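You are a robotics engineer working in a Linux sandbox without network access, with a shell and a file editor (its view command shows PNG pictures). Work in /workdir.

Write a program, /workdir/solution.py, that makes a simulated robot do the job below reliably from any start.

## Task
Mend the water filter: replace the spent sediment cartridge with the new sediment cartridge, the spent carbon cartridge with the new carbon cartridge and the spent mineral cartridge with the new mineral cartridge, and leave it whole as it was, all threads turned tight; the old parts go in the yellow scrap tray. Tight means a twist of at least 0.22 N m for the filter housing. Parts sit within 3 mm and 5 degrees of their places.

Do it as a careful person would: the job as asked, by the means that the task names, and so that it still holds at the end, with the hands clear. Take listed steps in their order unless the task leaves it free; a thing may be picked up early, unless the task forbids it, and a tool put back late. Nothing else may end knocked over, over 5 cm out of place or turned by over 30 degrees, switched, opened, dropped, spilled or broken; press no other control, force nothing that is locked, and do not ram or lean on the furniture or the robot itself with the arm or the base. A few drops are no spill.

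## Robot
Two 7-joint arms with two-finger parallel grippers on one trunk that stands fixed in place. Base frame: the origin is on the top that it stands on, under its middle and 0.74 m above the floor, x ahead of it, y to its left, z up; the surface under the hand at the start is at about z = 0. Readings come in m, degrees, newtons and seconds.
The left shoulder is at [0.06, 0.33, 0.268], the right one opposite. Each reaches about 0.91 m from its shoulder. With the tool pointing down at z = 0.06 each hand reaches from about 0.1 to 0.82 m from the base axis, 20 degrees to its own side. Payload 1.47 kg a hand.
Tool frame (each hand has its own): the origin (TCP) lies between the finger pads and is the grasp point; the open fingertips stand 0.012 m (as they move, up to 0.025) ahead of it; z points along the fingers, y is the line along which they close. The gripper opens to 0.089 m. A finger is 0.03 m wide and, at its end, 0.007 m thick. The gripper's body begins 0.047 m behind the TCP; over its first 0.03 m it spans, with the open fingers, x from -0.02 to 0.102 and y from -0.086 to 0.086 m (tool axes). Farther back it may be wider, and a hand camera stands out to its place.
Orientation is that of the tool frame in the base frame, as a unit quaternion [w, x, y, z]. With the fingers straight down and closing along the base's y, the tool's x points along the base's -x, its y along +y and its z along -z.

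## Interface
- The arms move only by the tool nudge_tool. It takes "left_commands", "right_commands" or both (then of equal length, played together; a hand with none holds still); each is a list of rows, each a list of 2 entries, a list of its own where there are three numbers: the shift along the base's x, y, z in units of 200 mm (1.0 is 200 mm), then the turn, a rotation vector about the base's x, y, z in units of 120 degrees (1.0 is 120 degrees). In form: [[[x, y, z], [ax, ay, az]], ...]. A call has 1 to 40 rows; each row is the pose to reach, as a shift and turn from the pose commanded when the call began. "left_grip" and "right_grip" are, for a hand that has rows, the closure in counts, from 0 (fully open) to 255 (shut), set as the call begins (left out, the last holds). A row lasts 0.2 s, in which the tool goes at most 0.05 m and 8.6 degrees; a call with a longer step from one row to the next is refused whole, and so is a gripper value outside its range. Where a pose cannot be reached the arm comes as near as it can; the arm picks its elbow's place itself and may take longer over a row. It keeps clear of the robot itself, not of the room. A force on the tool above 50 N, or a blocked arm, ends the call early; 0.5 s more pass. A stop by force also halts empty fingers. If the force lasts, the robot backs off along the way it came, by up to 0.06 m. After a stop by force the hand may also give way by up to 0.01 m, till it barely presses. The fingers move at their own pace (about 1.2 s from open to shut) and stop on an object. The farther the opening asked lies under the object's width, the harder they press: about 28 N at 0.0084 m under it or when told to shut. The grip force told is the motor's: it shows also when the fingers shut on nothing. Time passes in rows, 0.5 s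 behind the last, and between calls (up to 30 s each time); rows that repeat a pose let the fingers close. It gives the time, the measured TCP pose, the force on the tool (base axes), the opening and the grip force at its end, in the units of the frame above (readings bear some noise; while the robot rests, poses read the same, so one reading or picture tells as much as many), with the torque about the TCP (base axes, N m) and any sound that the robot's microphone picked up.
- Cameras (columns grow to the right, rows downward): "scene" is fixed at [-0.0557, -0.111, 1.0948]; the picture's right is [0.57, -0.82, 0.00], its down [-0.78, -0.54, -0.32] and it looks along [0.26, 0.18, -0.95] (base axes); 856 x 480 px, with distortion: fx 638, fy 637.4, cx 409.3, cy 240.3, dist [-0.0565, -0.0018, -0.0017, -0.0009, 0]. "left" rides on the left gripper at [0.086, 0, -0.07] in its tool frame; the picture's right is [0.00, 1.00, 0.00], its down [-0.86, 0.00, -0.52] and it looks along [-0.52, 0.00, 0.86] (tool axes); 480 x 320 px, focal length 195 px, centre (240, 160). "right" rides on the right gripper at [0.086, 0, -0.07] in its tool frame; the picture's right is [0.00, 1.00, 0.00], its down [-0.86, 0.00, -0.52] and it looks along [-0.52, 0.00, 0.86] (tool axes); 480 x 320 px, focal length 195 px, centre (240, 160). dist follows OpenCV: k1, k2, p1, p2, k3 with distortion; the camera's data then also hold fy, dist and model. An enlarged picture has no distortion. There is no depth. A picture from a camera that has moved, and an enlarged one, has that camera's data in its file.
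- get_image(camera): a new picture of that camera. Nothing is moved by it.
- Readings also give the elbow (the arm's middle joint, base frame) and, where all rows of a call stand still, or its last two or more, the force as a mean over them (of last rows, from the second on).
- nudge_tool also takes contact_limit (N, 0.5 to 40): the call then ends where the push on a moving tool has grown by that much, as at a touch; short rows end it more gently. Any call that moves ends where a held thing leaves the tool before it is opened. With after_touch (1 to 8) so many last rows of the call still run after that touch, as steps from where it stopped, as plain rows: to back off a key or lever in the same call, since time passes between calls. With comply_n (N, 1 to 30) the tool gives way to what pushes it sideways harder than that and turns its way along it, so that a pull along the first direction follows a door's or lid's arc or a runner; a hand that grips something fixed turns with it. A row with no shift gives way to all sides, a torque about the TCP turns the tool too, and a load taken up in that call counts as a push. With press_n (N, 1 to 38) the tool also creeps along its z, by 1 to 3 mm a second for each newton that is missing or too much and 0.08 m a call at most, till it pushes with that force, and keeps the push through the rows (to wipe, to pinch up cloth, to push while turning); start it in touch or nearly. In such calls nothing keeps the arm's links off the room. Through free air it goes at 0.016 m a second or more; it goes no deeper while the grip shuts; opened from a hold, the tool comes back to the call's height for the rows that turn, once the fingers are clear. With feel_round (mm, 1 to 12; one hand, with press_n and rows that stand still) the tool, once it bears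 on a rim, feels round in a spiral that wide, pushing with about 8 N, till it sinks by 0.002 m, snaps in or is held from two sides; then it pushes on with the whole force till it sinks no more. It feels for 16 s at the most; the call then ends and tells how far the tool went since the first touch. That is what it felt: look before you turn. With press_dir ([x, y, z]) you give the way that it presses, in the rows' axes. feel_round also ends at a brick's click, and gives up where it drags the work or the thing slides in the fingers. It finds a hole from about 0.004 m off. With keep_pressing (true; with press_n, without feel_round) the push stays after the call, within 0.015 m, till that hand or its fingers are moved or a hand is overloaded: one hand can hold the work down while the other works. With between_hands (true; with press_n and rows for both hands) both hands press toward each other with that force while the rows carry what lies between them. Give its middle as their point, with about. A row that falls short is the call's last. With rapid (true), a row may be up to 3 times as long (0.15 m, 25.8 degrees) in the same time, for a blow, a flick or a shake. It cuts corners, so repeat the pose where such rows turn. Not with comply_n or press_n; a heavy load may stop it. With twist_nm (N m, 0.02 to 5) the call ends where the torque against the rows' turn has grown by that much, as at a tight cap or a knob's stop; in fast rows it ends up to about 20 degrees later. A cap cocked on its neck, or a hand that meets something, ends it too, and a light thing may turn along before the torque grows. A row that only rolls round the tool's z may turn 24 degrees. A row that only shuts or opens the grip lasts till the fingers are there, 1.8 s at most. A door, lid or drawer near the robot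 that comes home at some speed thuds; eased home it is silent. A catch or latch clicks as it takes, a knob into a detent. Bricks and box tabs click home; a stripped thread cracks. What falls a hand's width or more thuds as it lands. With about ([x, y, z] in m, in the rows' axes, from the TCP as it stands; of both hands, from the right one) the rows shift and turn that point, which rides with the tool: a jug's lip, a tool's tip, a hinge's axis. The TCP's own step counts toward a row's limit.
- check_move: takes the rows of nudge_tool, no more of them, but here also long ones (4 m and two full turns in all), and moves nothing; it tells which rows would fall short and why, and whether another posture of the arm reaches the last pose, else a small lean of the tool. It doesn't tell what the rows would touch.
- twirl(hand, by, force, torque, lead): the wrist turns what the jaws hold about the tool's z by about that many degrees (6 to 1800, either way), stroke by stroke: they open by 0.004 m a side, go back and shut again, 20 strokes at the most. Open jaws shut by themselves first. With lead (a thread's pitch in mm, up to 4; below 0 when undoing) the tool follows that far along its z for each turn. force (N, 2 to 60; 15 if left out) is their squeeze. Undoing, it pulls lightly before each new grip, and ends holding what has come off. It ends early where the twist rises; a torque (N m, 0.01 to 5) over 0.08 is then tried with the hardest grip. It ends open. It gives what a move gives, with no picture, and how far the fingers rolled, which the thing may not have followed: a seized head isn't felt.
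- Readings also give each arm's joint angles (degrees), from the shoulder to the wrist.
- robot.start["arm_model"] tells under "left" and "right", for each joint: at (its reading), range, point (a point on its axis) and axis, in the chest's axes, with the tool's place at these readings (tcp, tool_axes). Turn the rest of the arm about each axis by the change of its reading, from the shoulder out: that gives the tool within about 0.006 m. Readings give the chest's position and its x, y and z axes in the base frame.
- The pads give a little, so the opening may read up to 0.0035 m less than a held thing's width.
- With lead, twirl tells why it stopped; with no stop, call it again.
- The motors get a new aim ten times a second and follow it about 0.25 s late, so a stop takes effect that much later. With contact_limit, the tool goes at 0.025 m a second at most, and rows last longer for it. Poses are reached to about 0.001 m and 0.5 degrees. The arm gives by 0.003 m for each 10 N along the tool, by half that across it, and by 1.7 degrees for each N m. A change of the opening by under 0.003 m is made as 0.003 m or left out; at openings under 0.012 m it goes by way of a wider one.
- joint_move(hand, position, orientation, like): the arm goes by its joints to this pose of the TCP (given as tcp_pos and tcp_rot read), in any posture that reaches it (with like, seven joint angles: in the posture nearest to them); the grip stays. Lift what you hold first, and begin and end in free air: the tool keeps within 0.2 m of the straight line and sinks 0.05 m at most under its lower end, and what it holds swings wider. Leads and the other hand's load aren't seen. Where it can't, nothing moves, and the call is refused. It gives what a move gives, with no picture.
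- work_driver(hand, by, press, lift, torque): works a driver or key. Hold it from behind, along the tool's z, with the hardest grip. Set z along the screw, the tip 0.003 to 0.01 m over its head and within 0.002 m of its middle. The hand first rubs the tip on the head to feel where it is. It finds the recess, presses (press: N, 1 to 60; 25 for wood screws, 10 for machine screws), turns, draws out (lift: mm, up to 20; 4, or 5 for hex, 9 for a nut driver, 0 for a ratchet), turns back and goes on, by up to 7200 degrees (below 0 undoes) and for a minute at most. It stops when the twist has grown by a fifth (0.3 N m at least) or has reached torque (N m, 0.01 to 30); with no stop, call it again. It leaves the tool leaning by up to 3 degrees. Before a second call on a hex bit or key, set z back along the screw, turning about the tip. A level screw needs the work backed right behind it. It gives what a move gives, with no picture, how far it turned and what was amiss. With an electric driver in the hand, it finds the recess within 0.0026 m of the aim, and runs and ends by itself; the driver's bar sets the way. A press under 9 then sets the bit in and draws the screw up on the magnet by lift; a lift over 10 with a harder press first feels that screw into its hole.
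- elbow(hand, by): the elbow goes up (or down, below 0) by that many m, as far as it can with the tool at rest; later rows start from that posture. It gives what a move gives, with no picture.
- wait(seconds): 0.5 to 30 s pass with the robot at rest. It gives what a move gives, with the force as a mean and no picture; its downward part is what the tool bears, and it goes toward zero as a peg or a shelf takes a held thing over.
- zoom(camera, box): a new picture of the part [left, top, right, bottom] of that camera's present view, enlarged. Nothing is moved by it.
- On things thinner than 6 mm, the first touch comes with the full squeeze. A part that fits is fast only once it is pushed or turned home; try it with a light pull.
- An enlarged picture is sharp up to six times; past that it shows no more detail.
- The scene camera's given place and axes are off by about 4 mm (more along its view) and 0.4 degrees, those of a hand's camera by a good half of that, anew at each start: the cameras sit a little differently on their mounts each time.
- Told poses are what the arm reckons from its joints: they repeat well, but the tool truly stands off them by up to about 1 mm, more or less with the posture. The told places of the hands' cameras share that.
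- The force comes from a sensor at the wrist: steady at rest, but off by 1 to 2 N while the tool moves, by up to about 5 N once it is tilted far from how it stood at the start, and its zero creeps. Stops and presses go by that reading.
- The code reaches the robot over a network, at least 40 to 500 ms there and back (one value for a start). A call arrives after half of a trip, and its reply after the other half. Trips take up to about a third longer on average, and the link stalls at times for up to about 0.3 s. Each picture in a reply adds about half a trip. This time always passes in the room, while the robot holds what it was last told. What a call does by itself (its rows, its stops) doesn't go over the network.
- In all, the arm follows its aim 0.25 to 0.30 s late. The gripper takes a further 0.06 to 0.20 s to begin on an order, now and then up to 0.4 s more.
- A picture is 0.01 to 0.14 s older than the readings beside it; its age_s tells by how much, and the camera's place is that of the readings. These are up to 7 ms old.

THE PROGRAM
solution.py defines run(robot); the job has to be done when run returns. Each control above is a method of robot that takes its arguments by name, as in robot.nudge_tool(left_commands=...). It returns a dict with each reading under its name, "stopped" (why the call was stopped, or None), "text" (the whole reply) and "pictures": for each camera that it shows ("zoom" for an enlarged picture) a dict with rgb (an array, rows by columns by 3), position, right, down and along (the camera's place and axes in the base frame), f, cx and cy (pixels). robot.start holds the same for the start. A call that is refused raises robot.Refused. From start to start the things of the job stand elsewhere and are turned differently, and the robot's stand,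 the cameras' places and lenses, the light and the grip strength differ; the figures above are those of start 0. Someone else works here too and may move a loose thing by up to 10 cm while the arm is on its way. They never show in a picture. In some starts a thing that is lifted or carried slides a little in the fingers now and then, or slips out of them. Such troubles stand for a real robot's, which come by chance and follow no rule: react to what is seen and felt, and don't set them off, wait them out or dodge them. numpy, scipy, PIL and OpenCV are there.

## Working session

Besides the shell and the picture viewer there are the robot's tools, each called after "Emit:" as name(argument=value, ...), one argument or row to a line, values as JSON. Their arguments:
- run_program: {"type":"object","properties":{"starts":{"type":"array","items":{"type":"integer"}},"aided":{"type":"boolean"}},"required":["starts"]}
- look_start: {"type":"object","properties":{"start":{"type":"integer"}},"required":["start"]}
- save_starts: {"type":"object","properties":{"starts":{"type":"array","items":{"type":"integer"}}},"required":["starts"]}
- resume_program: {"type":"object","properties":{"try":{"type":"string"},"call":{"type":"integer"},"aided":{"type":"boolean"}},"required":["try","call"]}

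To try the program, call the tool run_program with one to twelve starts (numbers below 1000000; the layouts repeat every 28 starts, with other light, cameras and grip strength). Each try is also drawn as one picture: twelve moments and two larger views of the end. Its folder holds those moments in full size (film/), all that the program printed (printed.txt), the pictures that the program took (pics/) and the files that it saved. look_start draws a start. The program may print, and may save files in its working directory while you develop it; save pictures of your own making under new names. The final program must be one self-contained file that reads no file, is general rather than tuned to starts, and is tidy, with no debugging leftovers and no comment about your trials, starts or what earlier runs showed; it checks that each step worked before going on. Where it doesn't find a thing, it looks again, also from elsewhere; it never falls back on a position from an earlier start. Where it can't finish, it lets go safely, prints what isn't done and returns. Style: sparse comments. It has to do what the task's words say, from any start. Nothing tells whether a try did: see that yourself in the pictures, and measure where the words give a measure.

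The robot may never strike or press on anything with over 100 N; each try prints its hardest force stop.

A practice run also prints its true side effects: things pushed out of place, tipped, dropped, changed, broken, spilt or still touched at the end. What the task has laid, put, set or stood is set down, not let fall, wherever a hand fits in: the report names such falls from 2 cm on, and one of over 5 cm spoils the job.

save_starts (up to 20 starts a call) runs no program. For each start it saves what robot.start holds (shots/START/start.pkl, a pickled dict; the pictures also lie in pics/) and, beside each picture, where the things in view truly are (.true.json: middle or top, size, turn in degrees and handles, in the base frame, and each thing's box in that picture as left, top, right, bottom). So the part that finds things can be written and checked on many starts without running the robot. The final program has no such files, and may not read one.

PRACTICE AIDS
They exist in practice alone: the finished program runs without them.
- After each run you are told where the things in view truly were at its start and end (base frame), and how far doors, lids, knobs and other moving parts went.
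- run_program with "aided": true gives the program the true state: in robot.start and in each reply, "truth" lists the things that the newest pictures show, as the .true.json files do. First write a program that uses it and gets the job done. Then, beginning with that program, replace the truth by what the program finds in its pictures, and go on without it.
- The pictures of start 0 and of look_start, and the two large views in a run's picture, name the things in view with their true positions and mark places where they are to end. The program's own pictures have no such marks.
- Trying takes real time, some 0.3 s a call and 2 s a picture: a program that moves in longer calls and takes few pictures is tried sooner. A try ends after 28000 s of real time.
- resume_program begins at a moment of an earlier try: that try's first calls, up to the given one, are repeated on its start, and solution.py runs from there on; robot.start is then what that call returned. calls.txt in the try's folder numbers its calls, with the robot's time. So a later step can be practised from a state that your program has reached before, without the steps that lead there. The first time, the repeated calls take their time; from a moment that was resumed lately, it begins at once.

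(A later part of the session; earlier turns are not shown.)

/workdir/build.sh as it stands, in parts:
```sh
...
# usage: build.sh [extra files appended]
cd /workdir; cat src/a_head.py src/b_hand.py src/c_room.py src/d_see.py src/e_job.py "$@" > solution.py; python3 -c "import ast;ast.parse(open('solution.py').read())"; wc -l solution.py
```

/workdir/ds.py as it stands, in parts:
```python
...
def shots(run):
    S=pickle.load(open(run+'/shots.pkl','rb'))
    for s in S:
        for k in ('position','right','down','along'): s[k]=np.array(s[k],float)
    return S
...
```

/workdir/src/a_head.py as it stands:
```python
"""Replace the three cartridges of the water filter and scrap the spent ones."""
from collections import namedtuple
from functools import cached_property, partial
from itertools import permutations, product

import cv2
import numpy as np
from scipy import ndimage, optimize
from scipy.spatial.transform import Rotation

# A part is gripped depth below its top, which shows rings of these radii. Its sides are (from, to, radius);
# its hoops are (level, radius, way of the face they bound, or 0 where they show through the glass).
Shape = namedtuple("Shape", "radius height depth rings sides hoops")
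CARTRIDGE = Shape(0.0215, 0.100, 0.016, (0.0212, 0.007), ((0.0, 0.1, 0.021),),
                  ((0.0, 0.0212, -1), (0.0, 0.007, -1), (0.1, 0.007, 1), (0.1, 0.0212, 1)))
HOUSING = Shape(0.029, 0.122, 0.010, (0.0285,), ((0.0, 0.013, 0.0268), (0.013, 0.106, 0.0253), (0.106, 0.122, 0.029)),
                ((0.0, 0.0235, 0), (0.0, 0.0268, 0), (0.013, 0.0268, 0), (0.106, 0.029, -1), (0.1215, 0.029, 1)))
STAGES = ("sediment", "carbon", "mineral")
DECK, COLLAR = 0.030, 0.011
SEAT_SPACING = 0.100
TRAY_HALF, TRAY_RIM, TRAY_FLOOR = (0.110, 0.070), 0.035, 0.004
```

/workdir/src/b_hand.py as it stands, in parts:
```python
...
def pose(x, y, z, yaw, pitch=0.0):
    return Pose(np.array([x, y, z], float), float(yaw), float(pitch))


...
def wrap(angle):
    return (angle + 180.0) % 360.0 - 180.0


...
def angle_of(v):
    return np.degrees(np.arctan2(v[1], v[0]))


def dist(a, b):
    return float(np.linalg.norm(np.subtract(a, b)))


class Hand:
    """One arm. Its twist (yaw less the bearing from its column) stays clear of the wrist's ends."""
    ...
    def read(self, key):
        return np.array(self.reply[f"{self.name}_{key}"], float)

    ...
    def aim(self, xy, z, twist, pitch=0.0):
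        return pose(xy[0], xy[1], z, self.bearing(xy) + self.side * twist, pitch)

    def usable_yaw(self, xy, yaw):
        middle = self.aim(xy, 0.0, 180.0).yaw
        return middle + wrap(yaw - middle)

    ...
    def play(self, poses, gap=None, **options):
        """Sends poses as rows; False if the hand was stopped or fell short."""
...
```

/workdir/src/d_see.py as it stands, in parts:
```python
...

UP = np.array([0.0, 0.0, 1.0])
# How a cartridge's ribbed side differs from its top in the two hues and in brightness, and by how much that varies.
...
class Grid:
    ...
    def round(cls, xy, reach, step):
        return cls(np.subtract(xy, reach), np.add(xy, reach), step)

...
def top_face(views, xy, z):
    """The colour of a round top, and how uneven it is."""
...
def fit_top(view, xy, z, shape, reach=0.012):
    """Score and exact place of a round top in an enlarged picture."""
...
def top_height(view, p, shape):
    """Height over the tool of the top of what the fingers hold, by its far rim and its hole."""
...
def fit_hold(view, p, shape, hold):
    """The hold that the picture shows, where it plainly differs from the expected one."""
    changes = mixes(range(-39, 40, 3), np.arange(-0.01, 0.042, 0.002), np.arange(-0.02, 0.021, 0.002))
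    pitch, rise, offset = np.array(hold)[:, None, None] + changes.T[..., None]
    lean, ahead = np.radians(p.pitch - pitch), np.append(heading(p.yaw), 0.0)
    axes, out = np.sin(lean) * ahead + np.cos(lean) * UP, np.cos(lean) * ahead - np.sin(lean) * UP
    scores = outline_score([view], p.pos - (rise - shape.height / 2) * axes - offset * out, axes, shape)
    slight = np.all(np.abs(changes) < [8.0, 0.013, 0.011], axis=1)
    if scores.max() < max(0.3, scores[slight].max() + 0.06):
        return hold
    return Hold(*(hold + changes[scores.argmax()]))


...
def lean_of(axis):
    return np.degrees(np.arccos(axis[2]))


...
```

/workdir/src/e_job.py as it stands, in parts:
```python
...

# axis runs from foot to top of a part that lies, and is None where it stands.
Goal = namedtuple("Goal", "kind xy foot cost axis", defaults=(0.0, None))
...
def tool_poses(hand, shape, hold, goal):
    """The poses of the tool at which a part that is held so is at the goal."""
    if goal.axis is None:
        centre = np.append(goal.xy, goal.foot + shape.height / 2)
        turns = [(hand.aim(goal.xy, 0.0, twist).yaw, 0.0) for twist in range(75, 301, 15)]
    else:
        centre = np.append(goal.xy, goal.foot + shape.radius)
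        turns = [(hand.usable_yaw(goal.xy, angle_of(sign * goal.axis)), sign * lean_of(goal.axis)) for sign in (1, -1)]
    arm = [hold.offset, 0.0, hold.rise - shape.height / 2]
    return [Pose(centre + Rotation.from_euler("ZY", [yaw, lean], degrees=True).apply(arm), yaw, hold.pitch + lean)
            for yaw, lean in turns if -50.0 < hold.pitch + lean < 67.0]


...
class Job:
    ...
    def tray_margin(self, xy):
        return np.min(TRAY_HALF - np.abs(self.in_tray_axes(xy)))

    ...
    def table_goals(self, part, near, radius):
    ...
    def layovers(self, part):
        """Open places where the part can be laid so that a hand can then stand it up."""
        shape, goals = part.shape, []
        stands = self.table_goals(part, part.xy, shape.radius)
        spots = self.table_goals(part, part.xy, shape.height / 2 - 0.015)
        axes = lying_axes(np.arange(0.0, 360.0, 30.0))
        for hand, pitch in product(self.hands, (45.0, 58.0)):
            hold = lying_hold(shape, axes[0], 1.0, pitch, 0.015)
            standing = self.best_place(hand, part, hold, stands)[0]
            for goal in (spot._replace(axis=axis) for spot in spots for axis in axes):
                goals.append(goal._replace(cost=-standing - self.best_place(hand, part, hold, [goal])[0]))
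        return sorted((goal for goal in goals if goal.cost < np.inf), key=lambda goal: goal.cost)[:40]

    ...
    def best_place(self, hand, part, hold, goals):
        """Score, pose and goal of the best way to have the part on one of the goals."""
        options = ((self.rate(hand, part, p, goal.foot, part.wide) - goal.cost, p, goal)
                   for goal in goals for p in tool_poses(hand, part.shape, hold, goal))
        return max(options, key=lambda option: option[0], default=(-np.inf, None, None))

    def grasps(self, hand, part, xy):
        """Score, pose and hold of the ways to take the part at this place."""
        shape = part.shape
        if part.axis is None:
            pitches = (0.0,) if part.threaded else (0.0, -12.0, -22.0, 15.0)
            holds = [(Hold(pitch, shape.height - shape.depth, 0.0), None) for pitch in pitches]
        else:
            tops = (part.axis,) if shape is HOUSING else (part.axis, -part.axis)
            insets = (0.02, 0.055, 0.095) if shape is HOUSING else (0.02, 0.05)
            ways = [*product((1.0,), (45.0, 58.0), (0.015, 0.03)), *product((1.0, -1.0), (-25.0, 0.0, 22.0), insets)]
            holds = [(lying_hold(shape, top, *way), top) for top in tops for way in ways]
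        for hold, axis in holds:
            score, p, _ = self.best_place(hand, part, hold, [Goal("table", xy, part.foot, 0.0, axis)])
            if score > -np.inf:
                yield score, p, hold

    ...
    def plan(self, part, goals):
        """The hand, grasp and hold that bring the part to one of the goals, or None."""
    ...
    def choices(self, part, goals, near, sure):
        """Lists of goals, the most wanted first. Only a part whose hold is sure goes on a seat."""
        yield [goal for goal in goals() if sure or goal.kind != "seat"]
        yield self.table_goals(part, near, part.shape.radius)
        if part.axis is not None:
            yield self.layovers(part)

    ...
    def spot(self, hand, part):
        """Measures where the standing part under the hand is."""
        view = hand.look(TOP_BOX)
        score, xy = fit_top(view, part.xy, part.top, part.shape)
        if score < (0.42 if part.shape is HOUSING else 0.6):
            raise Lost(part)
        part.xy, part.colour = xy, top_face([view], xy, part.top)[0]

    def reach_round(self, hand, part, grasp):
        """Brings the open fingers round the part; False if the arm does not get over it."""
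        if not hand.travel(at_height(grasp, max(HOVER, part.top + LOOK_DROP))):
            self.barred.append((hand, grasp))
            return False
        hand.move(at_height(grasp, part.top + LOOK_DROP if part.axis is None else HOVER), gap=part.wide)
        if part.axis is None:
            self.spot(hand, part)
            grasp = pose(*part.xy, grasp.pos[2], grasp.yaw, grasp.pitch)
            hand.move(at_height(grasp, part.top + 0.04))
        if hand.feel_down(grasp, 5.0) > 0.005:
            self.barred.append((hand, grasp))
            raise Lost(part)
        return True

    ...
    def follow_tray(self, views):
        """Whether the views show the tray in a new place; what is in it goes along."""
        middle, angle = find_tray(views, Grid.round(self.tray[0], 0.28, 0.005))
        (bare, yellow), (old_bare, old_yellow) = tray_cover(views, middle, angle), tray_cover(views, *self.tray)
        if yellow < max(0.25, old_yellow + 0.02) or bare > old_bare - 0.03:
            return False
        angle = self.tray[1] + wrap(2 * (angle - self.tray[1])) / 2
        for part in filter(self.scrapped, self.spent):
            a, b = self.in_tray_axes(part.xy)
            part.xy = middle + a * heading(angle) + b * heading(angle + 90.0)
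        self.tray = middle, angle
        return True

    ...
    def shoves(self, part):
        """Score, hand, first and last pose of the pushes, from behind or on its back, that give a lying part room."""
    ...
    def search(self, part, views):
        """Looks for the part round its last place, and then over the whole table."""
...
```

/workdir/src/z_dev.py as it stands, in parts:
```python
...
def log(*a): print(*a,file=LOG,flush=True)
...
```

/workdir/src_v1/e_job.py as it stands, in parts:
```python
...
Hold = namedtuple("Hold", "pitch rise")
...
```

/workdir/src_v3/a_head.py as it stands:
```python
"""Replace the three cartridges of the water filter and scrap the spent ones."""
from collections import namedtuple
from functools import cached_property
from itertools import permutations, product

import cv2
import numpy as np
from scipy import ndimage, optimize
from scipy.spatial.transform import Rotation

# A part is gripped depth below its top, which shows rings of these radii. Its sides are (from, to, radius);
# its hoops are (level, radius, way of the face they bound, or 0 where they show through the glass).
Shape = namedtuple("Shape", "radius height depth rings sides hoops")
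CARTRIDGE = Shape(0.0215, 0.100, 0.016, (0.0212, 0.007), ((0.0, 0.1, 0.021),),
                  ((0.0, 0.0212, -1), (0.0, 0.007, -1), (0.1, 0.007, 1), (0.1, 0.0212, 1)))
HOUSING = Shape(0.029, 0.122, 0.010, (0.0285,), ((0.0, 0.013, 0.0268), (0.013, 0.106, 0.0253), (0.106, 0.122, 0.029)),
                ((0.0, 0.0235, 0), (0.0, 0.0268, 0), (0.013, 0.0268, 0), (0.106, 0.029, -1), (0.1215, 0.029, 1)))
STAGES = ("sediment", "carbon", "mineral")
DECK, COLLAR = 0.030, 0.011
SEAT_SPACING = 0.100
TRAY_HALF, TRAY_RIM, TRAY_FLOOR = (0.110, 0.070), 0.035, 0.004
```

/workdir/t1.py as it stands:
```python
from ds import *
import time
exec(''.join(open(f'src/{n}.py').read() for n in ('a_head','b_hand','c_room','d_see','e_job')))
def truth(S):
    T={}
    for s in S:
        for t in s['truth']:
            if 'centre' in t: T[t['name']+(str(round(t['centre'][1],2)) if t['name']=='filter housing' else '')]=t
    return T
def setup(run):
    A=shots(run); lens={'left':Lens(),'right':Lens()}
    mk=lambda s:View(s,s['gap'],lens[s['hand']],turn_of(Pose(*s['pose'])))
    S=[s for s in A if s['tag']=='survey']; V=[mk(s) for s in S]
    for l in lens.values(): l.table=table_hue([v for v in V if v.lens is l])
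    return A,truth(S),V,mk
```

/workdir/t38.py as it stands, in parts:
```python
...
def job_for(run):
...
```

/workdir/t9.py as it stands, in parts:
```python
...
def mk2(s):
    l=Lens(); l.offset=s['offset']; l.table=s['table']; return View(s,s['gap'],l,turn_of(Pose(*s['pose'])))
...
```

```bash
cd /workdir && cp -r src src_v4 && python3 - <<'E'
s=open('src/d_see.py').read()
s=s.replace('''where it plainly differs from the expected one."""
''','''where it plainly differs from the expected one."""
    if abs(top_height(view, p, shape) - shape.depth) < 0.005:
        return hold
''')
open('src/d_see.py','w').write(s)
E
cat > t57.py <<'E'
from t9 import *
import glob,re
rows=[]
for f in sorted(glob.glob('runs/02[4-7]*/log.txt')):
    run=f[:-8]; L=open(f).read().split('\n'); S=None
    for i,l in enumerate(L):
        m=re.match(r'\s+shot (\d+) .*spot',l)
        if m and L[i+1].startswith('FIT_TOP') and '0.1220,0.0100' in L[i+1]:
            S=S or shots(run); k=int(m.group(1)); v=mk2(S[k])
            g=re.search(r'\],([0-9.]+),\(.*-> \(([-0-9.]+),\[(.*?)\]',L[i+1]); z=float(g.group(1)); sc=float(g.group(2)); xy=np.array(g.group(3).split(),float)
            if sc<0.42: continue
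            a=fit_top(v,xy,z,HOUSING._replace(rings=(0.0235,)),0.004)[0]; b=fit_top(v,xy,z,HOUSING._replace(rings=(0.0235,0.0268)),0.004)[0]
            rows.append((run[5:],k,sc,a,b,top_face([v],xy,z)[1]))
print(len(rows))
for c in (3,4):
    print('col',c)
    for r in sorted(rows,key=lambda r:-r[c])[:12]: print(r[0],r[1],np.round(r[2:],2))
E
python3 t57.py
```

```text
810
col 3
024_start133 151 [0.71 0.59 0.62 0.05]
024_start133 161 [0.73 0.59 0.62 0.05]
024_start133 188 [0.71 0.58 0.6  0.04]
024_start133 181 [0.72 0.57 0.62 0.05]
024_start133 171 [0.72 0.57 0.61 0.05]
024_start133 187 [0.7  0.57 0.6  0.05]
024_start133 141 [0.72 0.57 0.62 0.05]
024_start143 172 [0.62 0.37 0.38 0.01]
026_start162 15 [0.65 0.35 0.41 0.05]
024_start143 306 [0.64 0.35 0.38 0.01]
026_start162 75 [0.64 0.35 0.41 0.05]
026_start162 72 [0.68 0.34 0.42 0.04]
col 4
024_start133 161 [0.73 0.59 0.62 0.05]
024_start133 181 [0.72 0.57 0.62 0.05]
024_start133 141 [0.72 0.57 0.62 0.05]
024_start133 151 [0.71 0.59 0.62 0.05]
024_start133 171 [0.72 0.57 0.61 0.05]
024_start133 188 [0.71 0.58 0.6  0.04]
024_start133 187 [0.7  0.57 0.6  0.05]
024_start136 15 [0.69 0.33 0.43 0.04]
024_start136 164 [0.78 0.33 0.43 0.04]
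024_start136 43 [0.7  0.33 0.42 0.04]
026_start162 72 [0.68 0.34 0.42 0.04]
026_start162 15 [0.65 0.35 0.41 0.05]
```

```bash
cd /workdir && cat > t58.py <<'E'
from t9 import *
for run,k,z in (('024_start133',141,0.122),('024_start133',187,0.122),('024_start143',172,0.122),('026_start162',15,0.122)):
    s=shots('runs/'+run)[k]; v=mk2(s); xy=np.array(s['pose'][0][:2]); sc,xy=fit_top(v,xy,z,HOUSING)
    print(run,k,round(sc,2),[ (r,round(fit_top(v,xy,z,HOUSING._replace(rings=(r/1000,)),0.002)[0],2)) for r in np.arange(21,30.1,0.5)])
E
python3 t58.py | sed 's/np.float[0-9]*//g'
```

```text
024_start133 141 0.72 [((21.0), (0.32)), ((21.5), (0.36)), ((22.0), (0.4)), ((22.5), (0.43)), ((23.0), (0.46)), ((23.5), (0.51)), ((24.0), (0.66)), ((24.5), (0.8)), ((25.0), (0.84)), ((25.5), (0.84)), ((26.0), (0.76)), ((26.5), (0.74)), ((27.0), (0.77)), ((27.5), (0.78)), ((28.0), (0.76)), ((28.5), (0.71)), ((29.0), (0.77)), ((29.5), (0.75)), ((30.0), (0.66))]
024_start133 187 0.7 [((21.0), (0.27)), ((21.5), (0.32)), ((22.0), (0.37)), ((22.5), (0.4)), ((23.0), (0.44)), ((23.5), (0.51)), ((24.0), (0.62)), ((24.5), (0.75)), ((25.0), (0.81)), ((25.5), (0.81)), ((26.0), (0.74)), ((26.5), (0.75)), ((27.0), (0.76)), ((27.5), (0.77)), ((28.0), (0.76)), ((28.5), (0.7)), ((29.0), (0.75)), ((29.5), (0.73)), ((30.0), (0.63))]
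024_start143 172 0.26 [((21.0), (0.29)), ((21.5), (0.28)), ((22.0), (0.28)), ((22.5), (0.27)), ((23.0), (0.25)), ((23.5), (0.25)), ((24.0), (0.25)), ((24.5), (0.25)), ((25.0), (0.24)), ((25.5), (0.27)), ((26.0), (0.3)), ((26.5), (0.31)), ((27.0), (0.3)), ((27.5), (0.28)), ((28.0), (0.27)), ((28.5), (0.27)), ((29.0), (0.26)), ((29.5), (0.25)), ((30.0), (0.26))]
026_start162 15 0.28 [((21.0), (0.22)), ((21.5), (0.22)), ((22.0), (0.22)), ((22.5), (0.21)), ((23.0), (0.19)), ((23.5), (0.17)), ((24.0), (0.15)), ((24.5), (0.14)), ((25.0), (0.15)), ((25.5), (0.16)), ((26.0), (0.2)), ((26.5), (0.25)), ((27.0), (0.26)), ((27.5), (0.26)), ((28.0), (0.27)), ((28.5), (0.28)), ((29.0), (0.28)), ((29.5), (0.3)), ((30.0), (0.31))]
```

```bash
cd /workdir && sed -i 's/rings=(0.0235,)),0.004/rings=(0.025,)),0.001/; s/rings=(0.0235,0.0268)),0.004/rings=(0.0245,)),0.001/' t57.py && python3 t57.py
```

```text
810
col 3
024_start133 151 [0.71 0.83 0.78 0.05]
024_start133 141 [0.72 0.8  0.77 0.05]
024_start133 181 [0.72 0.79 0.76 0.05]
024_start133 187 [0.7  0.78 0.74 0.05]
024_start133 188 [0.71 0.76 0.71 0.04]
024_start133 171 [0.72 0.75 0.73 0.05]
024_start133 161 [0.73 0.75 0.72 0.05]
026_start162 15 [0.65 0.47 0.41 0.05]
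026_start162 75 [0.64 0.46 0.41 0.05]
026_start162 72 [0.68 0.46 0.4  0.04]
024_start136 15 [0.69 0.45 0.39 0.04]
024_start136 43 [0.7  0.44 0.38 0.04]
col 4
024_start133 151 [0.71 0.83 0.78 0.05]
024_start133 141 [0.72 0.8  0.77 0.05]
024_start133 181 [0.72 0.79 0.76 0.05]
024_start133 187 [0.7  0.78 0.74 0.05]
024_start133 171 [0.72 0.75 0.73 0.05]
024_start133 161 [0.73 0.75 0.72 0.05]
024_start133 188 [0.71 0.76 0.71 0.04]
026_start162 15 [0.65 0.47 0.41 0.05]
026_start162 75 [0.64 0.46 0.41 0.05]
026_start162 72 [0.68 0.46 0.4  0.04]
024_start136 15 [0.69 0.45 0.39 0.04]
025_start155 12 [0.66 0.43 0.39 0.05]
```

```bash
cd /workdir && ls runs/027_start181; cat runs/027_start181/printed.txt | head; for f in runs/02[0157]*/log.txt; do grep -A40 "left the tool" $f | grep "^SEARCH" | head -3 | sed "s|^|$(echo $f | cut -c6-17) |" | cut -c1-120; done
```

```text
calls.txt
film
film.png
log.txt
pics
printed.txt
shots.pkl
solution.py
EVENT hold [0.0, 0.106, -0.002]; EVENT 213.3 left slip; EVENT hold [3.0, 0.11, 0.002]; EVENT 520.1 left slip; The filter is mended.
elbow -0.3349 time 909.6
020_start108 SEARCH (<new mineral cartridge [0.1908 0.0335] 0.000 None>,(View,View,View)) -> None 3.5s
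020_start111 SEARCH (<new mineral cartridge [0.3414 0.0095] 0.000 None>,(View,View,View)) -> None 2.8s
021_start108 SEARCH (<sediment housing [0.3113 0.1013] 0.000 [-0.75 -0.67  0.  ]>,(View,View,View)) -> None 15.0s
021_start111 SEARCH (<new mineral cartridge [0.2913 0.0742] 0.000 None>,(View,View,View)) -> None 0.2s
021_start117 SEARCH (<new sediment cartridge [ 0.1712 -0.0599] 0.000 [-0.94 -0.35  0.  ]>,(View,View,View)) -> None 14.5
021_start118 SEARCH (<new mineral cartridge [0.381  0.1925] 0.000 None>,(View,View,View)) -> None 0.2s
021_start119 SEARCH (<mineral housing [ 0.3963 -0.5002] 0.000 None>,(View,View,View)) -> None 0.1s
025_start151 SEARCH (<mineral housing [ 0.511  -0.4871] 0.000 [ 0.68 -0.73  0.  ]>,(View,View,View,View)) -> None 20.9s
025_start157 SEARCH (<carbon housing [0.1422 0.0963] 0.000 [-0.66  0.76  0.  ]>,(View,View,View,View)) -> None 31.2s
025_start160 SEARCH (<carbon housing [0.122  0.0794] 0.000 [-0.4   0.92  0.  ]>,(View,View,View,View)) -> None 31.2s
027_start180 SEARCH (<new mineral cartridge [0.5005 0.2014] 0.000 None>,(View,View,View,View)) -> None 0.5s
027_start181 SEARCH (<new sediment cartridge [0.3401 0.3825] 0.000 None>,(View,View,View,View)) -> None 0.5s
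027_start181 SEARCH (<carbon housing [ 0.1401 -0.0272] 0.000 [ 0.78 -0.62  0.  ]>,(View,View,View,View)) -> None 40.8s
027_start184 SEARCH (<carbon housing [ 0.2054 -0.0911] 0.000 [-0.66 -0.75  0.  ]>,(View,View,View,View)) -> None 31.8s
027_start199 SEARCH (<new sediment cartridge [0.1201 0.0296] 0.000 None>,(View,View,View,View)) -> None 0.5s
027_start204 SEARCH (<spent carbon cartridge [0.3195 0.0823] 0.030 None>,(View,View,View,View)) -> None 0.6s
```

```bash
cd /workdir && python3 - <<'E'
def sub(f,a,b):
    s=open(f).read(); assert s.count(a)==1,(f,a,s.count(a)); open(f,'w').write(s.replace(a,b))
sub('src/a_head.py','STAGES = ','MOUTH = HOUSING._replace(rings=(0.0245,))\nSTAGES = ')
f='src/e_job.py'
sub(f,'''# axis runs from foot to top of a part that lies, and is None where it stands.''','''# axis runs from foot to top of a part that lies or is upside down, and is None where it stands.''')
sub(f,'''    if goal.axis is None:
        centre = np.append(goal.xy, goal.foot + shape.height / 2)
        turns = [(hand.aim(goal.xy, 0.0, twist).yaw, 0.0) for twist in range(75, 301, 15)]
    else:
        centre = np.append(goal.xy, goal.foot + shape.radius)
        turns = [(hand.usable_yaw(goal.xy, angle_of(sign * goal.axis)), sign * lean_of(goal.axis)) for sign in (1, -1)]
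''','''    centre = np.append(goal.xy, goal.foot + (shape.height / 2 if goal.axis is None else shape.radius))
    if goal.axis is None or goal.axis is DOWN:
        turns = [(hand.aim(goal.xy, 0.0, twist).yaw, -180.0 * (goal.axis is DOWN)) for twist in range(75, 301, 15)]
    else:
        turns = [(hand.usable_yaw(goal.xy, angle_of(sign * goal.axis)), sign * lean_of(goal.axis)) for sign in (1, -1)]
''')
sub(f,'''            holds = [(Hold(pitch, shape.height - shape.depth, 0.0), None) for pitch in pitches]
''','''            holds = [(Hold(pitch, shape.height - shape.depth, 0.0), None) for pitch in pitches]
        elif part.axis is DOWN:
            holds = [(Hold(180.0 + pitch, shape.depth, 0.0), DOWN) for pitch in (-32.0, -45.0)]
''')
sub(f,'''        """Measures where the standing part under the hand is."""''','''        """Measures where the standing part under the hand is, and whether a housing shows its mouth."""''')
sub(f,'''        part.xy, part.colour = xy, top_face([view], xy, part.top)[0]
''','''        part.xy, part.colour = xy, top_face([view], xy, part.top)[0]
        if part.shape is HOUSING and not part.threaded and fit_top(view, xy, part.top, MOUTH, 0.001)[0] > 0.58:
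            part.foot, part.axis = part.foot + HOUSING.height / 2 - HOUSING.radius, DOWN
''')
sub(f,'''False if the arm does not get over it."""''','''False if this grasp turns out not to do."""''')
sub(f,'''            self.spot(hand, part)
            grasp = pose(''','''            self.spot(hand, part)
            if part.axis is DOWN:
                return False
            grasp = pose(''')
sub(f,'''        if yellow < max(0.25, old_yellow + 0.02) or bare > old_bare - 0.03:
            return False
        angle = self.tray[1] + wrap(2 * (angle - self.tray[1])) / 2
''','''        angle = self.tray[1] + wrap(2 * (angle - self.tray[1])) / 2
        slight = dist(middle, self.tray[0]) < 0.011 and abs(angle - self.tray[1]) < 6.0
        if slight or yellow < max(0.25, old_yellow + 0.02) or bare > old_bare - 0.03:
            return False
''')
sub('src/d_see.py','UP = np.array([0.0, 0.0, 1.0])','UP, DOWN = np.array([0.0, 0.0, 1.0]), np.array([0.0, 0.0, -1.0])')
E
cat > src/z_flip.py <<'E'

# ---- practice: stand a housing upside down on purpose; or let things fall over the tray
STATE={'n':0}
_rel=Job.release; _study=Job.study; _swing=Hand.swing
def mode(job): return int(1e4*abs(job.robot.start['right_tcp_pos'][0]))%3
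def release(self,hand,part,goal,sure):
    _rel(self,hand,part,goal,sure)
    if part.shape is HOUSING and goal.kind=='table' and STATE['n']==0 and part is self.housings[mode(self)]:
        STATE['n']=1; part.foot,part.axis=0.032,DOWN; log('PRETEND inverted')
def study(self,part,*a):
    r=_study(self,part,*a)
    if r and part.shape is HOUSING and STATE['n']==1:
        STATE['n']=2; log('FLIPPED sign'); return r[0],r[1],-r[2]
    return r
def swing(self,goal,hang=0.02):
    ok=_swing(self,goal,hang); job=self.robot.job
    if ok and job.held is not None and job.held is job.spent[2] and not STATE.get('d') and mode(job)!=0 and job.tray_margin(goal.pos[:2])>0:
        STATE['d']=1; self.play([self.pose],gap=self.gap+0.007); self.play([self.pose],gap=0.0)
        self.reply=dict(self.reply,stopped='the held thing left the tool'); log('DROPPED over tray'); print('dropped over tray',end='; '); return False
    return ok
Job.release=release; Job.study=study; Hand.swing=swing
E
./build.sh src/z_dev.py src/z_flip.py; awk 'length>120' src/[a-e]_*.py; cat > t59.py <<'E'
from t38 import *
for run in ('runs/027_start197','runs/027_start198','runs/027_start199','runs/027_start200'):
    j=job_for(run); h=j.housings[0]; h.threaded=False
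    g=j.table_goals(h,j.seats[0],0.029)[0]; h.xy=g.xy; h.foot,h.axis=0.032,DOWN
    j.reachable=lambda *a:True; t=time.time()
    for c in j.choices(h,list,j.seats[0],False):
        p=j.plan(h,c); print(run,len(c),p and (p[0].name,p[1],p[2],j.best_place(p[0],h,p[2],c)),round(time.time()-t,1))
E
python3 t59.py
```

```text
1541 solution.py
runs/027_start197 0 None 0.0
runs/027_start197 14 None 0.1
runs/027_start197 40 None 0.9
runs/027_start198 0 None 0.0
runs/027_start198 14 None 0.1
runs/027_start198 40 ('left', Pose(pos=array([0.44 , 0.04 , 0.112]), yaw=247.65065095535945, pitch=-45.0), Hold(pitch=135.0, rise=0.01, offset=0.0), (np.float64(-0.0435458152849035), Pose(pos=array([0.3958327, 0.0145   , 0.029    ]), yaw=np.float64(210.00000000000003), pitch=np.float64(45.0)), Goal(kind='table', xy=array([0.44, 0.04]), foot=0.0, cost=np.float64(0.026186505167151108), axis=array([0.8660254, 0.5      , 0.       ])))) 1.0
runs/027_start199 0 None 0.0
runs/027_start199 14 None 0.1
runs/027_start199 40 ('right', Pose(pos=array([ 0.14 , -0.1  ,  0.112]), yaw=-109.17900802581065, pitch=-32.0), Hold(pitch=148.0, rise=0.01, offset=0.0), (np.float64(-0.05465263280237687), Pose(pos=array([ 0.1241673, -0.1145   ,  0.029    ]), yaw=np.float64(30.0), pitch=np.float64(58.0)), Goal(kind='table', xy=array([ 0.08, -0.14]), foot=0.0, cost=np.float64(0.031976244643402846), axis=array([-0.8660254, -0.5      ,  0.       ])))) 1.2
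runs/027_start200 0 None 0.0
runs/027_start200 14 None 0.0
runs/027_start200 40 ('left', Pose(pos=array([0.46 , 0.3  , 0.112]), yaw=175.71084667118112, pitch=-45.0), Hold(pitch=135.0, rise=0.01, offset=0.0), (np.float64(-0.04155466529926659), Pose(pos=array([0.4745   , 0.3158327, 0.029    ]), yaw=np.float64(240.0), pitch=np.float64(45.0)), Goal(kind='table', xy=array([0.5 , 0.36]), foot=0.0, cost=np.float64(0.02453298746840112), axis=array([0.5      , 0.8660254, 0.       ])))) 0.8
```

```bash
cd /workdir && cat > t60.py <<'E'
from t38 import *
import re
src=open('src/e_job.py').read()
for run in sorted(glob.glob('runs/027_*')):
  j=job_for(run); out=[]
  for i in range(3):
    h=j.housings[i]; h.threaded=False; xy0=h.xy
    g=j.table_goals(h,j.seats[i],0.029)[0]; h.xy=g.xy; h.foot,h.axis=0.032,DOWN
    j.reachable=lambda *a:True
    c=j.layovers(h); p=j.plan(h,c)
    out.append((bool(p),len(c),[len(list(j.grasps(hd,h,h.xy))) for hd in j.hands],len(list(j.shoves(h))) if not p else ''))
    h.xy,h.foot,h.axis,h.threaded=xy0,DECK,None,True
  print(run,out,flush=True)
E
python3 t60.py
```

```text
runs/027_start180 [(True, 40, [2, 2], ''), (False, 40, [2, 2], 933), (False, 40, [2, 2], 956)]
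runs/027_start181 [(True, 40, [2, 0], ''), (True, 40, [2, 2], ''), (True, 40, [2, 2], '')]
runs/027_start184 [(True, 40, [2, 2], ''), (True, 40, [2, 2], ''), (True, 40, [2, 2], '')]
runs/027_start197 [(False, 40, [2, 2], 865), (False, 40, [2, 2], 900), (False, 40, [2, 2], 920)]
runs/027_start198 [(True, 40, [2, 2], ''), (True, 40, [2, 2], ''), (True, 40, [0, 2], '')]
runs/027_start199 [(True, 40, [2, 2], ''), (True, 40, [2, 2], ''), (True, 40, [0, 2], '')]
runs/027_start200 [(True, 40, [2, 1], ''), (True, 40, [2, 2], ''), (True, 40, [2, 2], '')]
runs/027_start201 [(True, 40, [2, 2], ''), (True, 40, [2, 2], ''), (True, 40, [2, 2], '')]
runs/027_start202 [(True, 40, [2, 2], ''), (True, 40, [2, 2], ''), (True, 40, [2, 2], '')]
runs/027_start203 [(True, 40, [2, 2], ''), (True, 40, [2, 2], ''), (True, 40, [0, 2], '')]
runs/027_start204 [(True, 40, [2, 0], ''), (True, 40, [2, 2], ''), (True, 40, [2, 2], '')]
runs/027_start205 [(True, 40, [2, 2], ''), (True, 40, [2, 2], ''), (True, 40, [2, 2], '')]
```

```bash
cd /workdir && sed -i 's/key=lambda goal: goal.cost)\[:40\]/key=lambda goal: goal.cost)[:100]/' src/e_job.py && python3 t60.py | cut -c1-150 && ./build.sh src/z_dev.py src/z_flip.py && python3 - <<'E'
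import pickle,glob
for d in sorted(glob.glob('/workdir/shots/*/start.pkl'))[:3]: print(d)
E
```

```text
runs/027_start180 [(True, 71, [2, 2], ''), (False, 71, [2, 2], 933), (False, 77, [2, 2], 956)]
runs/027_start181 [(True, 95, [2, 0], ''), (True, 87, [2, 2], ''), (True, 87, [2, 2], '')]
runs/027_start184 [(True, 87, [2, 2], ''), (True, 87, [2, 2], ''), (True, 86, [2, 2], '')]
runs/027_start197 [(False, 92, [2, 2], 865), (False, 94, [2, 2], 900), (False, 98, [2, 2], 920)]
runs/027_start198 [(True, 75, [2, 2], ''), (True, 82, [2, 2], ''), (True, 100, [0, 2], '')]
runs/027_start199 [(True, 88, [2, 2], ''), (True, 92, [2, 2], ''), (True, 100, [0, 2], '')]
runs/027_start200 [(True, 100, [2, 1], ''), (True, 93, [2, 2], ''), (True, 100, [2, 2], '')]
runs/027_start201 [(True, 100, [2, 2], ''), (True, 86, [2, 2], ''), (True, 86, [2, 2], '')]
runs/027_start202 [(True, 100, [2, 2], ''), (True, 100, [2, 2], ''), (True, 95, [2, 2], '')]
runs/027_start203 [(True, 100, [2, 2], ''), (True, 100, [2, 2], ''), (True, 83, [0, 2], '')]
runs/027_start204 [(True, 65, [2, 0], ''), (True, 80, [2, 2], ''), (True, 82, [2, 2], '')]
runs/027_start205 [(True, 100, [2, 2], ''), (True, 100, [2, 2], ''), (True, 100, [2, 2], '')]
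1541 solution.py
/workdir/shots/0/start.pkl
/workdir/shots/1/start.pkl
/workdir/shots/10/start.pkl
```

```bash
cd /workdir && sed -i 's/key=lambda goal: goal.cost)\[:100\]/key=lambda goal: goal.cost)[:40]/' src/e_job.py && ./build.sh src/z_dev.py src/z_flip.py
```

```text
1541 solution.py
```

Emit:
run_program(
  starts=[197,198,199,200,201,202,203,205],
  aided=true,
)

```text
start 197: the program ran to its end; ended at 730 s after 428 calls; force stops 0; side effects: none; picture: runs/028_start197/film.png
truly, at the start (base frame, m): new sediment cartridge middle [0.245, 0.37, 0.05], turned -92.0 degrees; new carbon cartridge middle [0.318, 0.338, 0.05], turned -86.0 degrees; new mineral cartridge middle [0.076, 0.128, 0.05], turned 125.0 degrees; filter housing middle [0.22, 0.23, 0.091], turned -90.0 degrees; filter housing middle [0.22, 0.13, 0.091], turned -90.0 degrees; filter housing middle [0.22, 0.03, 0.091], turned -90.0 degrees; spent sediment cartridge middle [0.22, 0.23, 0.08], turned -90.0 degrees; spent carbon cartridge middle [0.22, 0.13, 0.08], turned -90.0 degrees; spent mineral cartridge middle [0.22, 0.03, 0.08], turned -90.0 degrees; yellow scrap tray top [0.303, -0.212, 0.004], turned -82.0 degrees; water filter leaflet middle [0.517, 0.22, 0.133], turned -81.0 degrees; water filter base middle [0.22, 0.11, 0.088], turned -90.0 degrees; spindle bridge middle [0.325, 0.57, 0.01], turned -90.0 degrees; mill top board middle [0.21, 0.54, 0.017], turned -90.0 degrees; mill back wall middle [0.19, 0.645, 0.031], turned 0.0 degrees; grounds drawer middle [0.333, 0.71, 0.028], turned -90.0 degrees
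truly, at the end (base frame, m): new sediment cartridge middle [0.219, 0.231, 0.08], turned -152.0 degrees; new carbon cartridge middle [0.318, 0.338, 0.05], turned -86.0 degrees; new mineral cartridge middle [0.076, 0.128, 0.05], turned 125.0 degrees; filter housing middle [0.361, 0.081, 0.061], turned 36.0 degrees; filter housing middle [0.22, 0.13, 0.091], turned -90.0 degrees; filter housing middle [0.22, 0.03, 0.091], turned -90.0 degrees; spent sediment cartridge middle [0.363, -0.175, 0.054], turned -102.0 degrees; spent carbon cartridge middle [0.22, 0.13, 0.08], turned -90.0 degrees; spent mineral cartridge middle [0.22, 0.03, 0.08], turned -90.0 degrees; yellow scrap tray top [0.303, -0.212, 0.004], turned -82.0 degrees
Stopped: no way to take the sediment housing
Not done: the spent carbon cartridge is not in the tray; the spent mineral cartridge is not in the tray; the new carbon cartridge is not in its place; the new mineral cartridge is not in its place; the sediment housing is not tightened on a new cartridge; the carbon housing is not tightened on a new cartridge; the mineral housing is not tightened on a new cartridge
elbow -0.3339 time 730.0

start 198: the program ran to its end; ended at 1110 s after 546 calls; force stops 0; side effects: filter mineral old was dropped, not set down; picture: runs/028_start198/film.png
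truly, at the start (base frame, m): new sediment cartridge middle [0.325, -0.009, 0.05], turned 114.0 degrees; new carbon cartridge middle [0.139, 0.018, 0.05], turned -46.0 degrees; new mineral cartridge middle [0.193, -0.315, 0.05], turned -34.0 degrees; filter housing middle [0.32, -0.12, 0.091], turned -90.0 degrees; filter housing middle [0.32, -0.22, 0.091], turned -90.0 degrees; filter housing middle [0.32, -0.32, 0.091], turned -90.0 degrees; spent sediment cartridge middle [0.32, -0.12, 0.08], turned -90.0 degrees; spent carbon cartridge middle [0.32, -0.22, 0.08], turned -90.0 degrees; spent mineral cartridge middle [0.32, -0.32, 0.08], turned -90.0 degrees; yellow scrap tray top [0.244, -0.517, 0.004], turned -88.0 degrees; yellow scrap tray middle [0.244, -0.517, 0.018], turned -88.0 degrees; water filter base middle [0.32, -0.24, 0.088], turned -90.0 degrees; water filter leaflet middle [0.632, -0.237, 0.133], turned -84.0 degrees; mill top board middle [0.31, 0.19, 0.017], turned -90.0 degrees; spindle bridge middle [0.425, 0.22, 0.01], turned -90.0 degrees
truly, at the end (base frame, m): new sediment cartridge middle [0.32, -0.12, 0.08], turned 104.0 degrees; new carbon cartridge middle [0.321, -0.219, 0.08], turned -86.0 degrees; new mineral cartridge middle [0.321, -0.319, 0.08], turned 7.0 degrees; filter housing middle [0.32, -0.12, 0.091], turned -180.0 degrees; filter housing middle [0.32, -0.22, 0.091], turned -164.0 degrees; filter housing middle [0.32, -0.32, 0.091], turned -117.0 degrees; spent sediment cartridge middle [0.18, -0.542, 0.054], turned 171.0 degrees; spent carbon cartridge middle [0.313, -0.537, 0.054], turned -168.0 degrees; spent mineral cartridge middle [0.249, -0.547, 0.054], turned -163.0 degrees
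dropped over tray; The filter is mended.
elbow -0.5169 time 1109.5

start 199: the program ran to its end; ended at 1324 s after 869 calls; force stops 0; side effects: filter mineral old was dropped, not set down; picture: runs/028_start199/film.png
truly, at the start (base frame, m): new sediment cartridge middle [0.12, 0.028, 0.05], turned 39.0 degrees; new carbon cartridge middle [0.389, 0.081, 0.05], turned 89.0 degrees; new mineral cartridge middle [0.394, -0.013, 0.05], turned -168.0 degrees; filter housing middle [0.32, -0.12, 0.091], turned -90.0 degrees; filter housing middle [0.32, -0.22, 0.091], turned -90.0 degrees; filter housing middle [0.32, -0.32, 0.091], turned -90.0 degrees; spent sediment cartridge middle [0.32, -0.12, 0.08], turned -90.0 degrees; spent carbon cartridge middle [0.32, -0.22, 0.08], turned -90.0 degrees; spent mineral cartridge middle [0.32, -0.32, 0.08], turned -90.0 degrees; water filter leaflet middle [0.58, -0.167, 0.133], turned -91.0 degrees; water filter base middle [0.32, -0.24, 0.088], turned -90.0 degrees; yellow scrap tray middle [0.209, -0.525, 0.018], turned -82.0 degrees; spindle bridge middle [0.425, 0.22, 0.01], turned -90.0 degrees; mill top board middle [0.31, 0.19, 0.017], turned -90.0 degrees
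truly, at the end (base frame, m): new sediment cartridge middle [0.32, -0.121, 0.08], turned 103.0 degrees; new carbon cartridge middle [0.319, -0.22, 0.08], turned 45.0 degrees; new mineral cartridge middle [0.32, -0.321, 0.08], turned -157.0 degrees; filter housing middle [0.32, -0.12, 0.091], turned -177.0 degrees; filter housing middle [0.32, -0.22, 0.091], turned 168.0 degrees; filter housing middle [0.476, -0.555, 0.061], turned 140.0 degrees; spent sediment cartridge middle [0.155, -0.559, 0.054], turned 164.0 degrees; spent carbon cartridge middle [0.286, -0.538, 0.054], turned -176.0 degrees; spent mineral cartridge middle [0.276, -0.479, 0.054], turned 153.0 degrees; yellow scrap tray top [0.209, -0.526, 0.004], turned -82.0 degrees
EVENT 276.4 right slip; EVENT 798.6 right slip; dropped over tray; EVENT 882.9 right slip; Stopped: no way to take the mineral housing
Not done: the mineral housing is not tightened on a new cartridge
elbow -0.5 time 1323.7

start 200: the program ran to its end; ended at 1163 s after 539 calls; force stops 0; side effects: filter mineral old was dropped, not set down; picture: runs/028_start200/film.png
truly, at the start (base frame, m): new sediment cartridge middle [0.207, 0.341, 0.05], turned 113.0 degrees; new carbon cartridge middle [0.197, 0.119, 0.05], turned 22.0 degrees; new mineral cartridge middle [0.435, 0.165, 0.05], turned 138.0 degrees; filter housing middle [0.32, 0.18, 0.091], turned -90.0 degrees; filter housing middle [0.32, 0.08, 0.091], turned -90.0 degrees; filter housing middle [0.32, -0.02, 0.091], turned -90.0 degrees; spent sediment cartridge middle [0.32, 0.18, 0.08], turned -90.0 degrees; spent carbon cartridge middle [0.32, 0.08, 0.08], turned -90.0 degrees; spent mineral cartridge middle [0.32, -0.02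, 0.08], turned -90.0 degrees; yellow scrap tray top [0.371, -0.242, 0.004], turned -83.0 degrees; spindle bridge middle [0.425, 0.52, 0.01], turned -90.0 degrees; water filter leaflet middle [0.601, -0.036, 0.133], turned -90.0 degrees; water filter base middle [0.32, 0.06, 0.088], turned -90.0 degrees; mill top board middle [0.31, 0.49, 0.017], turned -90.0 degrees; yellow scrap tray middle [0.371, -0.242, 0.018], turned -83.0 degrees; grounds drawer middle [0.433, 0.66, 0.028], turned -90.0 degrees
truly, at the end (base frame, m): new sediment cartridge middle [0.319, 0.18, 0.08], turned 138.0 degrees; new carbon cartridge middle [0.319, 0.08, 0.08], turned 35.0 degrees; new mineral cartridge middle [0.319, -0.02, 0.08], turned -118.0 degrees; filter housing middle [0.32, 0.18, 0.091], turned 168.0 degrees; filter housing middle [0.32, 0.08, 0.091], turned -179.0 degrees; filter housing middle [0.32, -0.02, 0.091], turned 58.0 degrees; spent sediment cartridge middle [0.427, -0.2, 0.054], turned -105.0 degrees; spent carbon cartridge middle [0.37, -0.215, 0.054], turned -61.0 degrees; spent mineral cartridge middle [0.401, -0.266, 0.024], turned 120.0 degrees; yellow scrap tray top [0.371, -0.242, 0.004], turned -83.0 degrees
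dropped over tray; The filter is mended.
elbow -0.347 time 1162.4

start 201: the program ran to its end; ended at 962 s after 559 calls; force stops 0; side effects: filter mineral old was dropped, not set down; picture: runs/028_start201/film.png
truly, at the start (base frame, m): new sediment cartridge middle [0.195, -0.093, 0.05], turned -136.0 degrees; new carbon cartridge middle [0.419, 0.112, 0.05], turned -177.0 degrees; new mineral cartridge middle [0.025, 0.115, 0.05], turned -10.0 degrees; filter housing middle [0.32, 0.08, 0.091], turned -90.0 degrees; filter housing middle [0.32, -0.02, 0.091], turned -90.0 degrees; filter housing middle [0.32, -0.12, 0.091], turned -90.0 degrees; spent sediment cartridge middle [0.32, 0.08, 0.08], turned -90.0 degrees; spent carbon cartridge middle [0.32, -0.02, 0.08], turned -90.0 degrees; spent mineral cartridge middle [0.32, -0.12, 0.08], turned -90.0 degrees; yellow scrap tray top [0.343, -0.353, 0.004], turned -112.0 degrees; yellow scrap tray middle [0.343, -0.353, 0.018], turned -112.0 degrees; water filter base middle [0.32, -0.04, 0.088], turned -90.0 degrees; water filter leaflet middle [0.62, -0.062, 0.133], turned -81.0 degrees
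truly, at the end (base frame, m): new sediment cartridge middle [0.319, 0.08, 0.08], turned -138.0 degrees; new carbon cartridge middle [0.32, -0.02, 0.08], turned 101.0 degrees; new mineral cartridge middle [0.32, -0.119, 0.08], turned 103.0 degrees; filter housing middle [0.32, 0.08, 0.091], turned -178.0 degrees; filter housing middle [0.32, -0.02, 0.091], turned -45.0 degrees; filter housing middle [0.32, -0.12, 0.091], turned 149.0 degrees; spent sediment cartridge middle [0.334, -0.38, 0.054], turned -156.0 degrees; spent carbon cartridge middle [0.396, -0.404, 0.054], turned -154.0 degrees; spent mineral cartridge middle [0.409, -0.356, 0.054], turned -82.0 degrees; yellow scrap tray top [0.343, -0.353, 0.004], turned -112.0 degrees
EVENT 686.1 left slip; dropped over tray; The filter is mended.
elbow -0.498 time 962.2

start 202: the program ran to its end; ended at 1103 s after 653 calls; force stops 0; side effects: filter mineral old was dropped, not set down; picture: runs/028_start202/film.png
truly, at the start (base frame, m): new sediment cartridge middle [0.155, 0.241, 0.05], turned 95.0 degrees; new carbon cartridge middle [0.44, 0.023, 0.05], turned 89.0 degrees; new mineral cartridge middle [0.381, 0.191, 0.05], turned 27.0 degrees; filter housing middle [0.32, 0.08, 0.091], turned -90.0 degrees; filter housing middle [0.32, -0.02, 0.091], turned -90.0 degrees; filter housing middle [0.32, -0.12, 0.091], turned -90.0 degrees; spent sediment cartridge middle [0.32, 0.08, 0.08], turned -90.0 degrees; spent carbon cartridge middle [0.32, -0.02, 0.08], turned -90.0 degrees; spent mineral cartridge middle [0.32, -0.12, 0.08], turned -90.0 degrees; yellow scrap tray top [0.28, -0.351, 0.004], turned -80.0 degrees; water filter base middle [0.32, -0.04, 0.088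], turned -90.0 degrees; water filter leaflet middle [0.639, -0.092, 0.133], turned -87.0 degrees; yellow scrap tray middle [0.28, -0.351, 0.018], turned -80.0 degrees
truly, at the end (base frame, m): new sediment cartridge middle [0.32, 0.078, 0.08], turned 170.0 degrees; new carbon cartridge middle [0.32, -0.022, 0.08], turned 74.0 degrees; new mineral cartridge middle [0.321, -0.122, 0.08], turned 22.0 degrees; filter housing middle [0.32, 0.079, 0.091], turned 179.0 degrees; filter housing middle [0.32, -0.021, 0.091], turned 134.0 degrees; filter housing middle [0.32, -0.121, 0.091], turned -170.0 degrees; spent sediment cartridge middle [0.349, -0.369, 0.054], turned -155.0 degrees; spent carbon cartridge middle [0.34, -0.311, 0.054], turned 149.0 degrees; spent mineral cartridge middle [0.275, -0.328, 0.054], turned -145.0 degrees; yellow scrap tray top [0.281, -0.351, 0.004], turned -80.0 degrees
dropped over tray; EVENT 898.1 left slip; The filter is mended.
elbow -0.431 time 1103.2

start 203: the program ran to its end; ended at 330 s after 192 calls; force stops 0; side effects: none; picture: runs/028_start203/film.png
truly, at the start (base frame, m): new sediment cartridge middle [0.213, -0.186, 0.05], turned -153.0 degrees; new carbon cartridge middle [0.422, -0.292, 0.05], turned -104.0 degrees; new mineral cartridge middle [0.417, -0.151, 0.05], turned 70.0 degrees; filter housing middle [0.32, -0.12, 0.091], turned -90.0 degrees; filter housing middle [0.32, -0.22, 0.091], turned -90.0 degrees; filter housing middle [0.32, -0.32, 0.091], turned -90.0 degrees; spent sediment cartridge middle [0.32, -0.12, 0.08], turned -90.0 degrees; spent carbon cartridge middle [0.32, -0.22, 0.08], turned -90.0 degrees; spent mineral cartridge middle [0.32, -0.32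, 0.08], turned -90.0 degrees; water filter leaflet middle [0.58, -0.303, 0.133], turned -84.0 degrees; water filter base middle [0.32, -0.24, 0.088], turned -90.0 degrees; yellow scrap tray middle [0.195, -0.541, 0.018], turned -72.0 degrees; mill top board middle [0.31, 0.19, 0.017], turned -90.0 degrees; spindle bridge middle [0.425, 0.22, 0.01], turned -90.0 degrees
truly, at the end (base frame, m): new sediment cartridge middle [0.32, -0.119, 0.08], turned -156.0 degrees; new carbon cartridge middle [0.422, -0.292, 0.05], turned -104.0 degrees; new mineral cartridge middle [0.417, -0.151, 0.05], turned 70.0 degrees; filter housing middle [0.32, -0.12, 0.091], turned -179.0 degrees; filter housing middle [0.285, 0.007, 0.029], turned 136.0 degrees; filter housing middle [0.32, -0.32, 0.091], turned -90.0 degrees; spent sediment cartridge middle [0.139, -0.597, 0.054], turned 157.0 degrees; spent carbon cartridge middle [0.32, -0.22, 0.08], turned -90.0 degrees; spent mineral cartridge middle [0.32, -0.32, 0.08], turned -90.0 degrees; yellow scrap tray top [0.195, -0.541, 0.004], turned -72.0 degrees
Stopped: no place for the carbon housing
Not done: the spent carbon cartridge is not in the tray; the spent mineral cartridge is not in the tray; the new carbon cartridge is not in its place; the new mineral cartridge is not in its place; the carbon housing is not tightened on a new cartridge; the mineral housing is not tightened on a new cartridge
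elbow -0.4811 time 330.4

start 205: the program ran to its end; ended at 1027 s after 552 calls; force stops 0; side effects: filter mineral old was dropped, not set down; picture: runs/028_start205/film.png
truly, at the start (base frame, m): new sediment cartridge middle [0.195, 0.051, 0.05], turned -117.0 degrees; new carbon cartridge middle [0.138, -0.114, 0.05], turned 139.0 degrees; new mineral cartridge middle [0.272, 0.006, 0.05], turned 118.0 degrees; filter housing middle [0.32, -0.12, 0.091], turned -90.0 degrees; filter housing middle [0.32, -0.22, 0.091], turned -90.0 degrees; filter housing middle [0.32, -0.32, 0.091], turned -90.0 degrees; spent sediment cartridge middle [0.32, -0.12, 0.08], turned -90.0 degrees; spent carbon cartridge middle [0.32, -0.22, 0.08], turned -90.0 degrees; spent mineral cartridge middle [0.32, -0.32, 0.08], turned -90.0 degrees; yellow scrap tray top [0.233, -0.533, 0.004], turned -102.0 degrees; yellow scrap tray middle [0.233, -0.533, 0.018], turned -102.0 degrees; water filter base middle [0.32, -0.24, 0.088], turned -90.0 degrees; mill top board middle [0.31, 0.19, 0.017], turned -90.0 degrees; spindle bridge middle [0.425, 0.22, 0.01], turned -90.0 degrees
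truly, at the end (base frame, m): new sediment cartridge middle [0.32, -0.12, 0.08], turned -113.0 degrees; new carbon cartridge middle [0.32, -0.219, 0.08], turned 109.0 degrees; new mineral cartridge middle [0.32, -0.319, 0.08], turned 108.0 degrees; filter housing middle [0.32, -0.12, 0.091], turned -179.0 degrees; filter housing middle [0.32, -0.22, 0.091], turned -140.0 degrees; filter housing middle [0.32, -0.32, 0.091], turned -132.0 degrees; spent sediment cartridge middle [0.168, -0.541, 0.054], turned 168.0 degrees; spent carbon cartridge middle [0.298, -0.57, 0.054], turned -173.0 degrees; spent mineral cartridge middle [0.232, -0.555, 0.054], turned -180.0 degrees; yellow scrap tray top [0.234, -0.534, 0.004], turned -102.0 degrees
dropped over tray; The filter is mended.
elbow -0.514 time 1026.6
```

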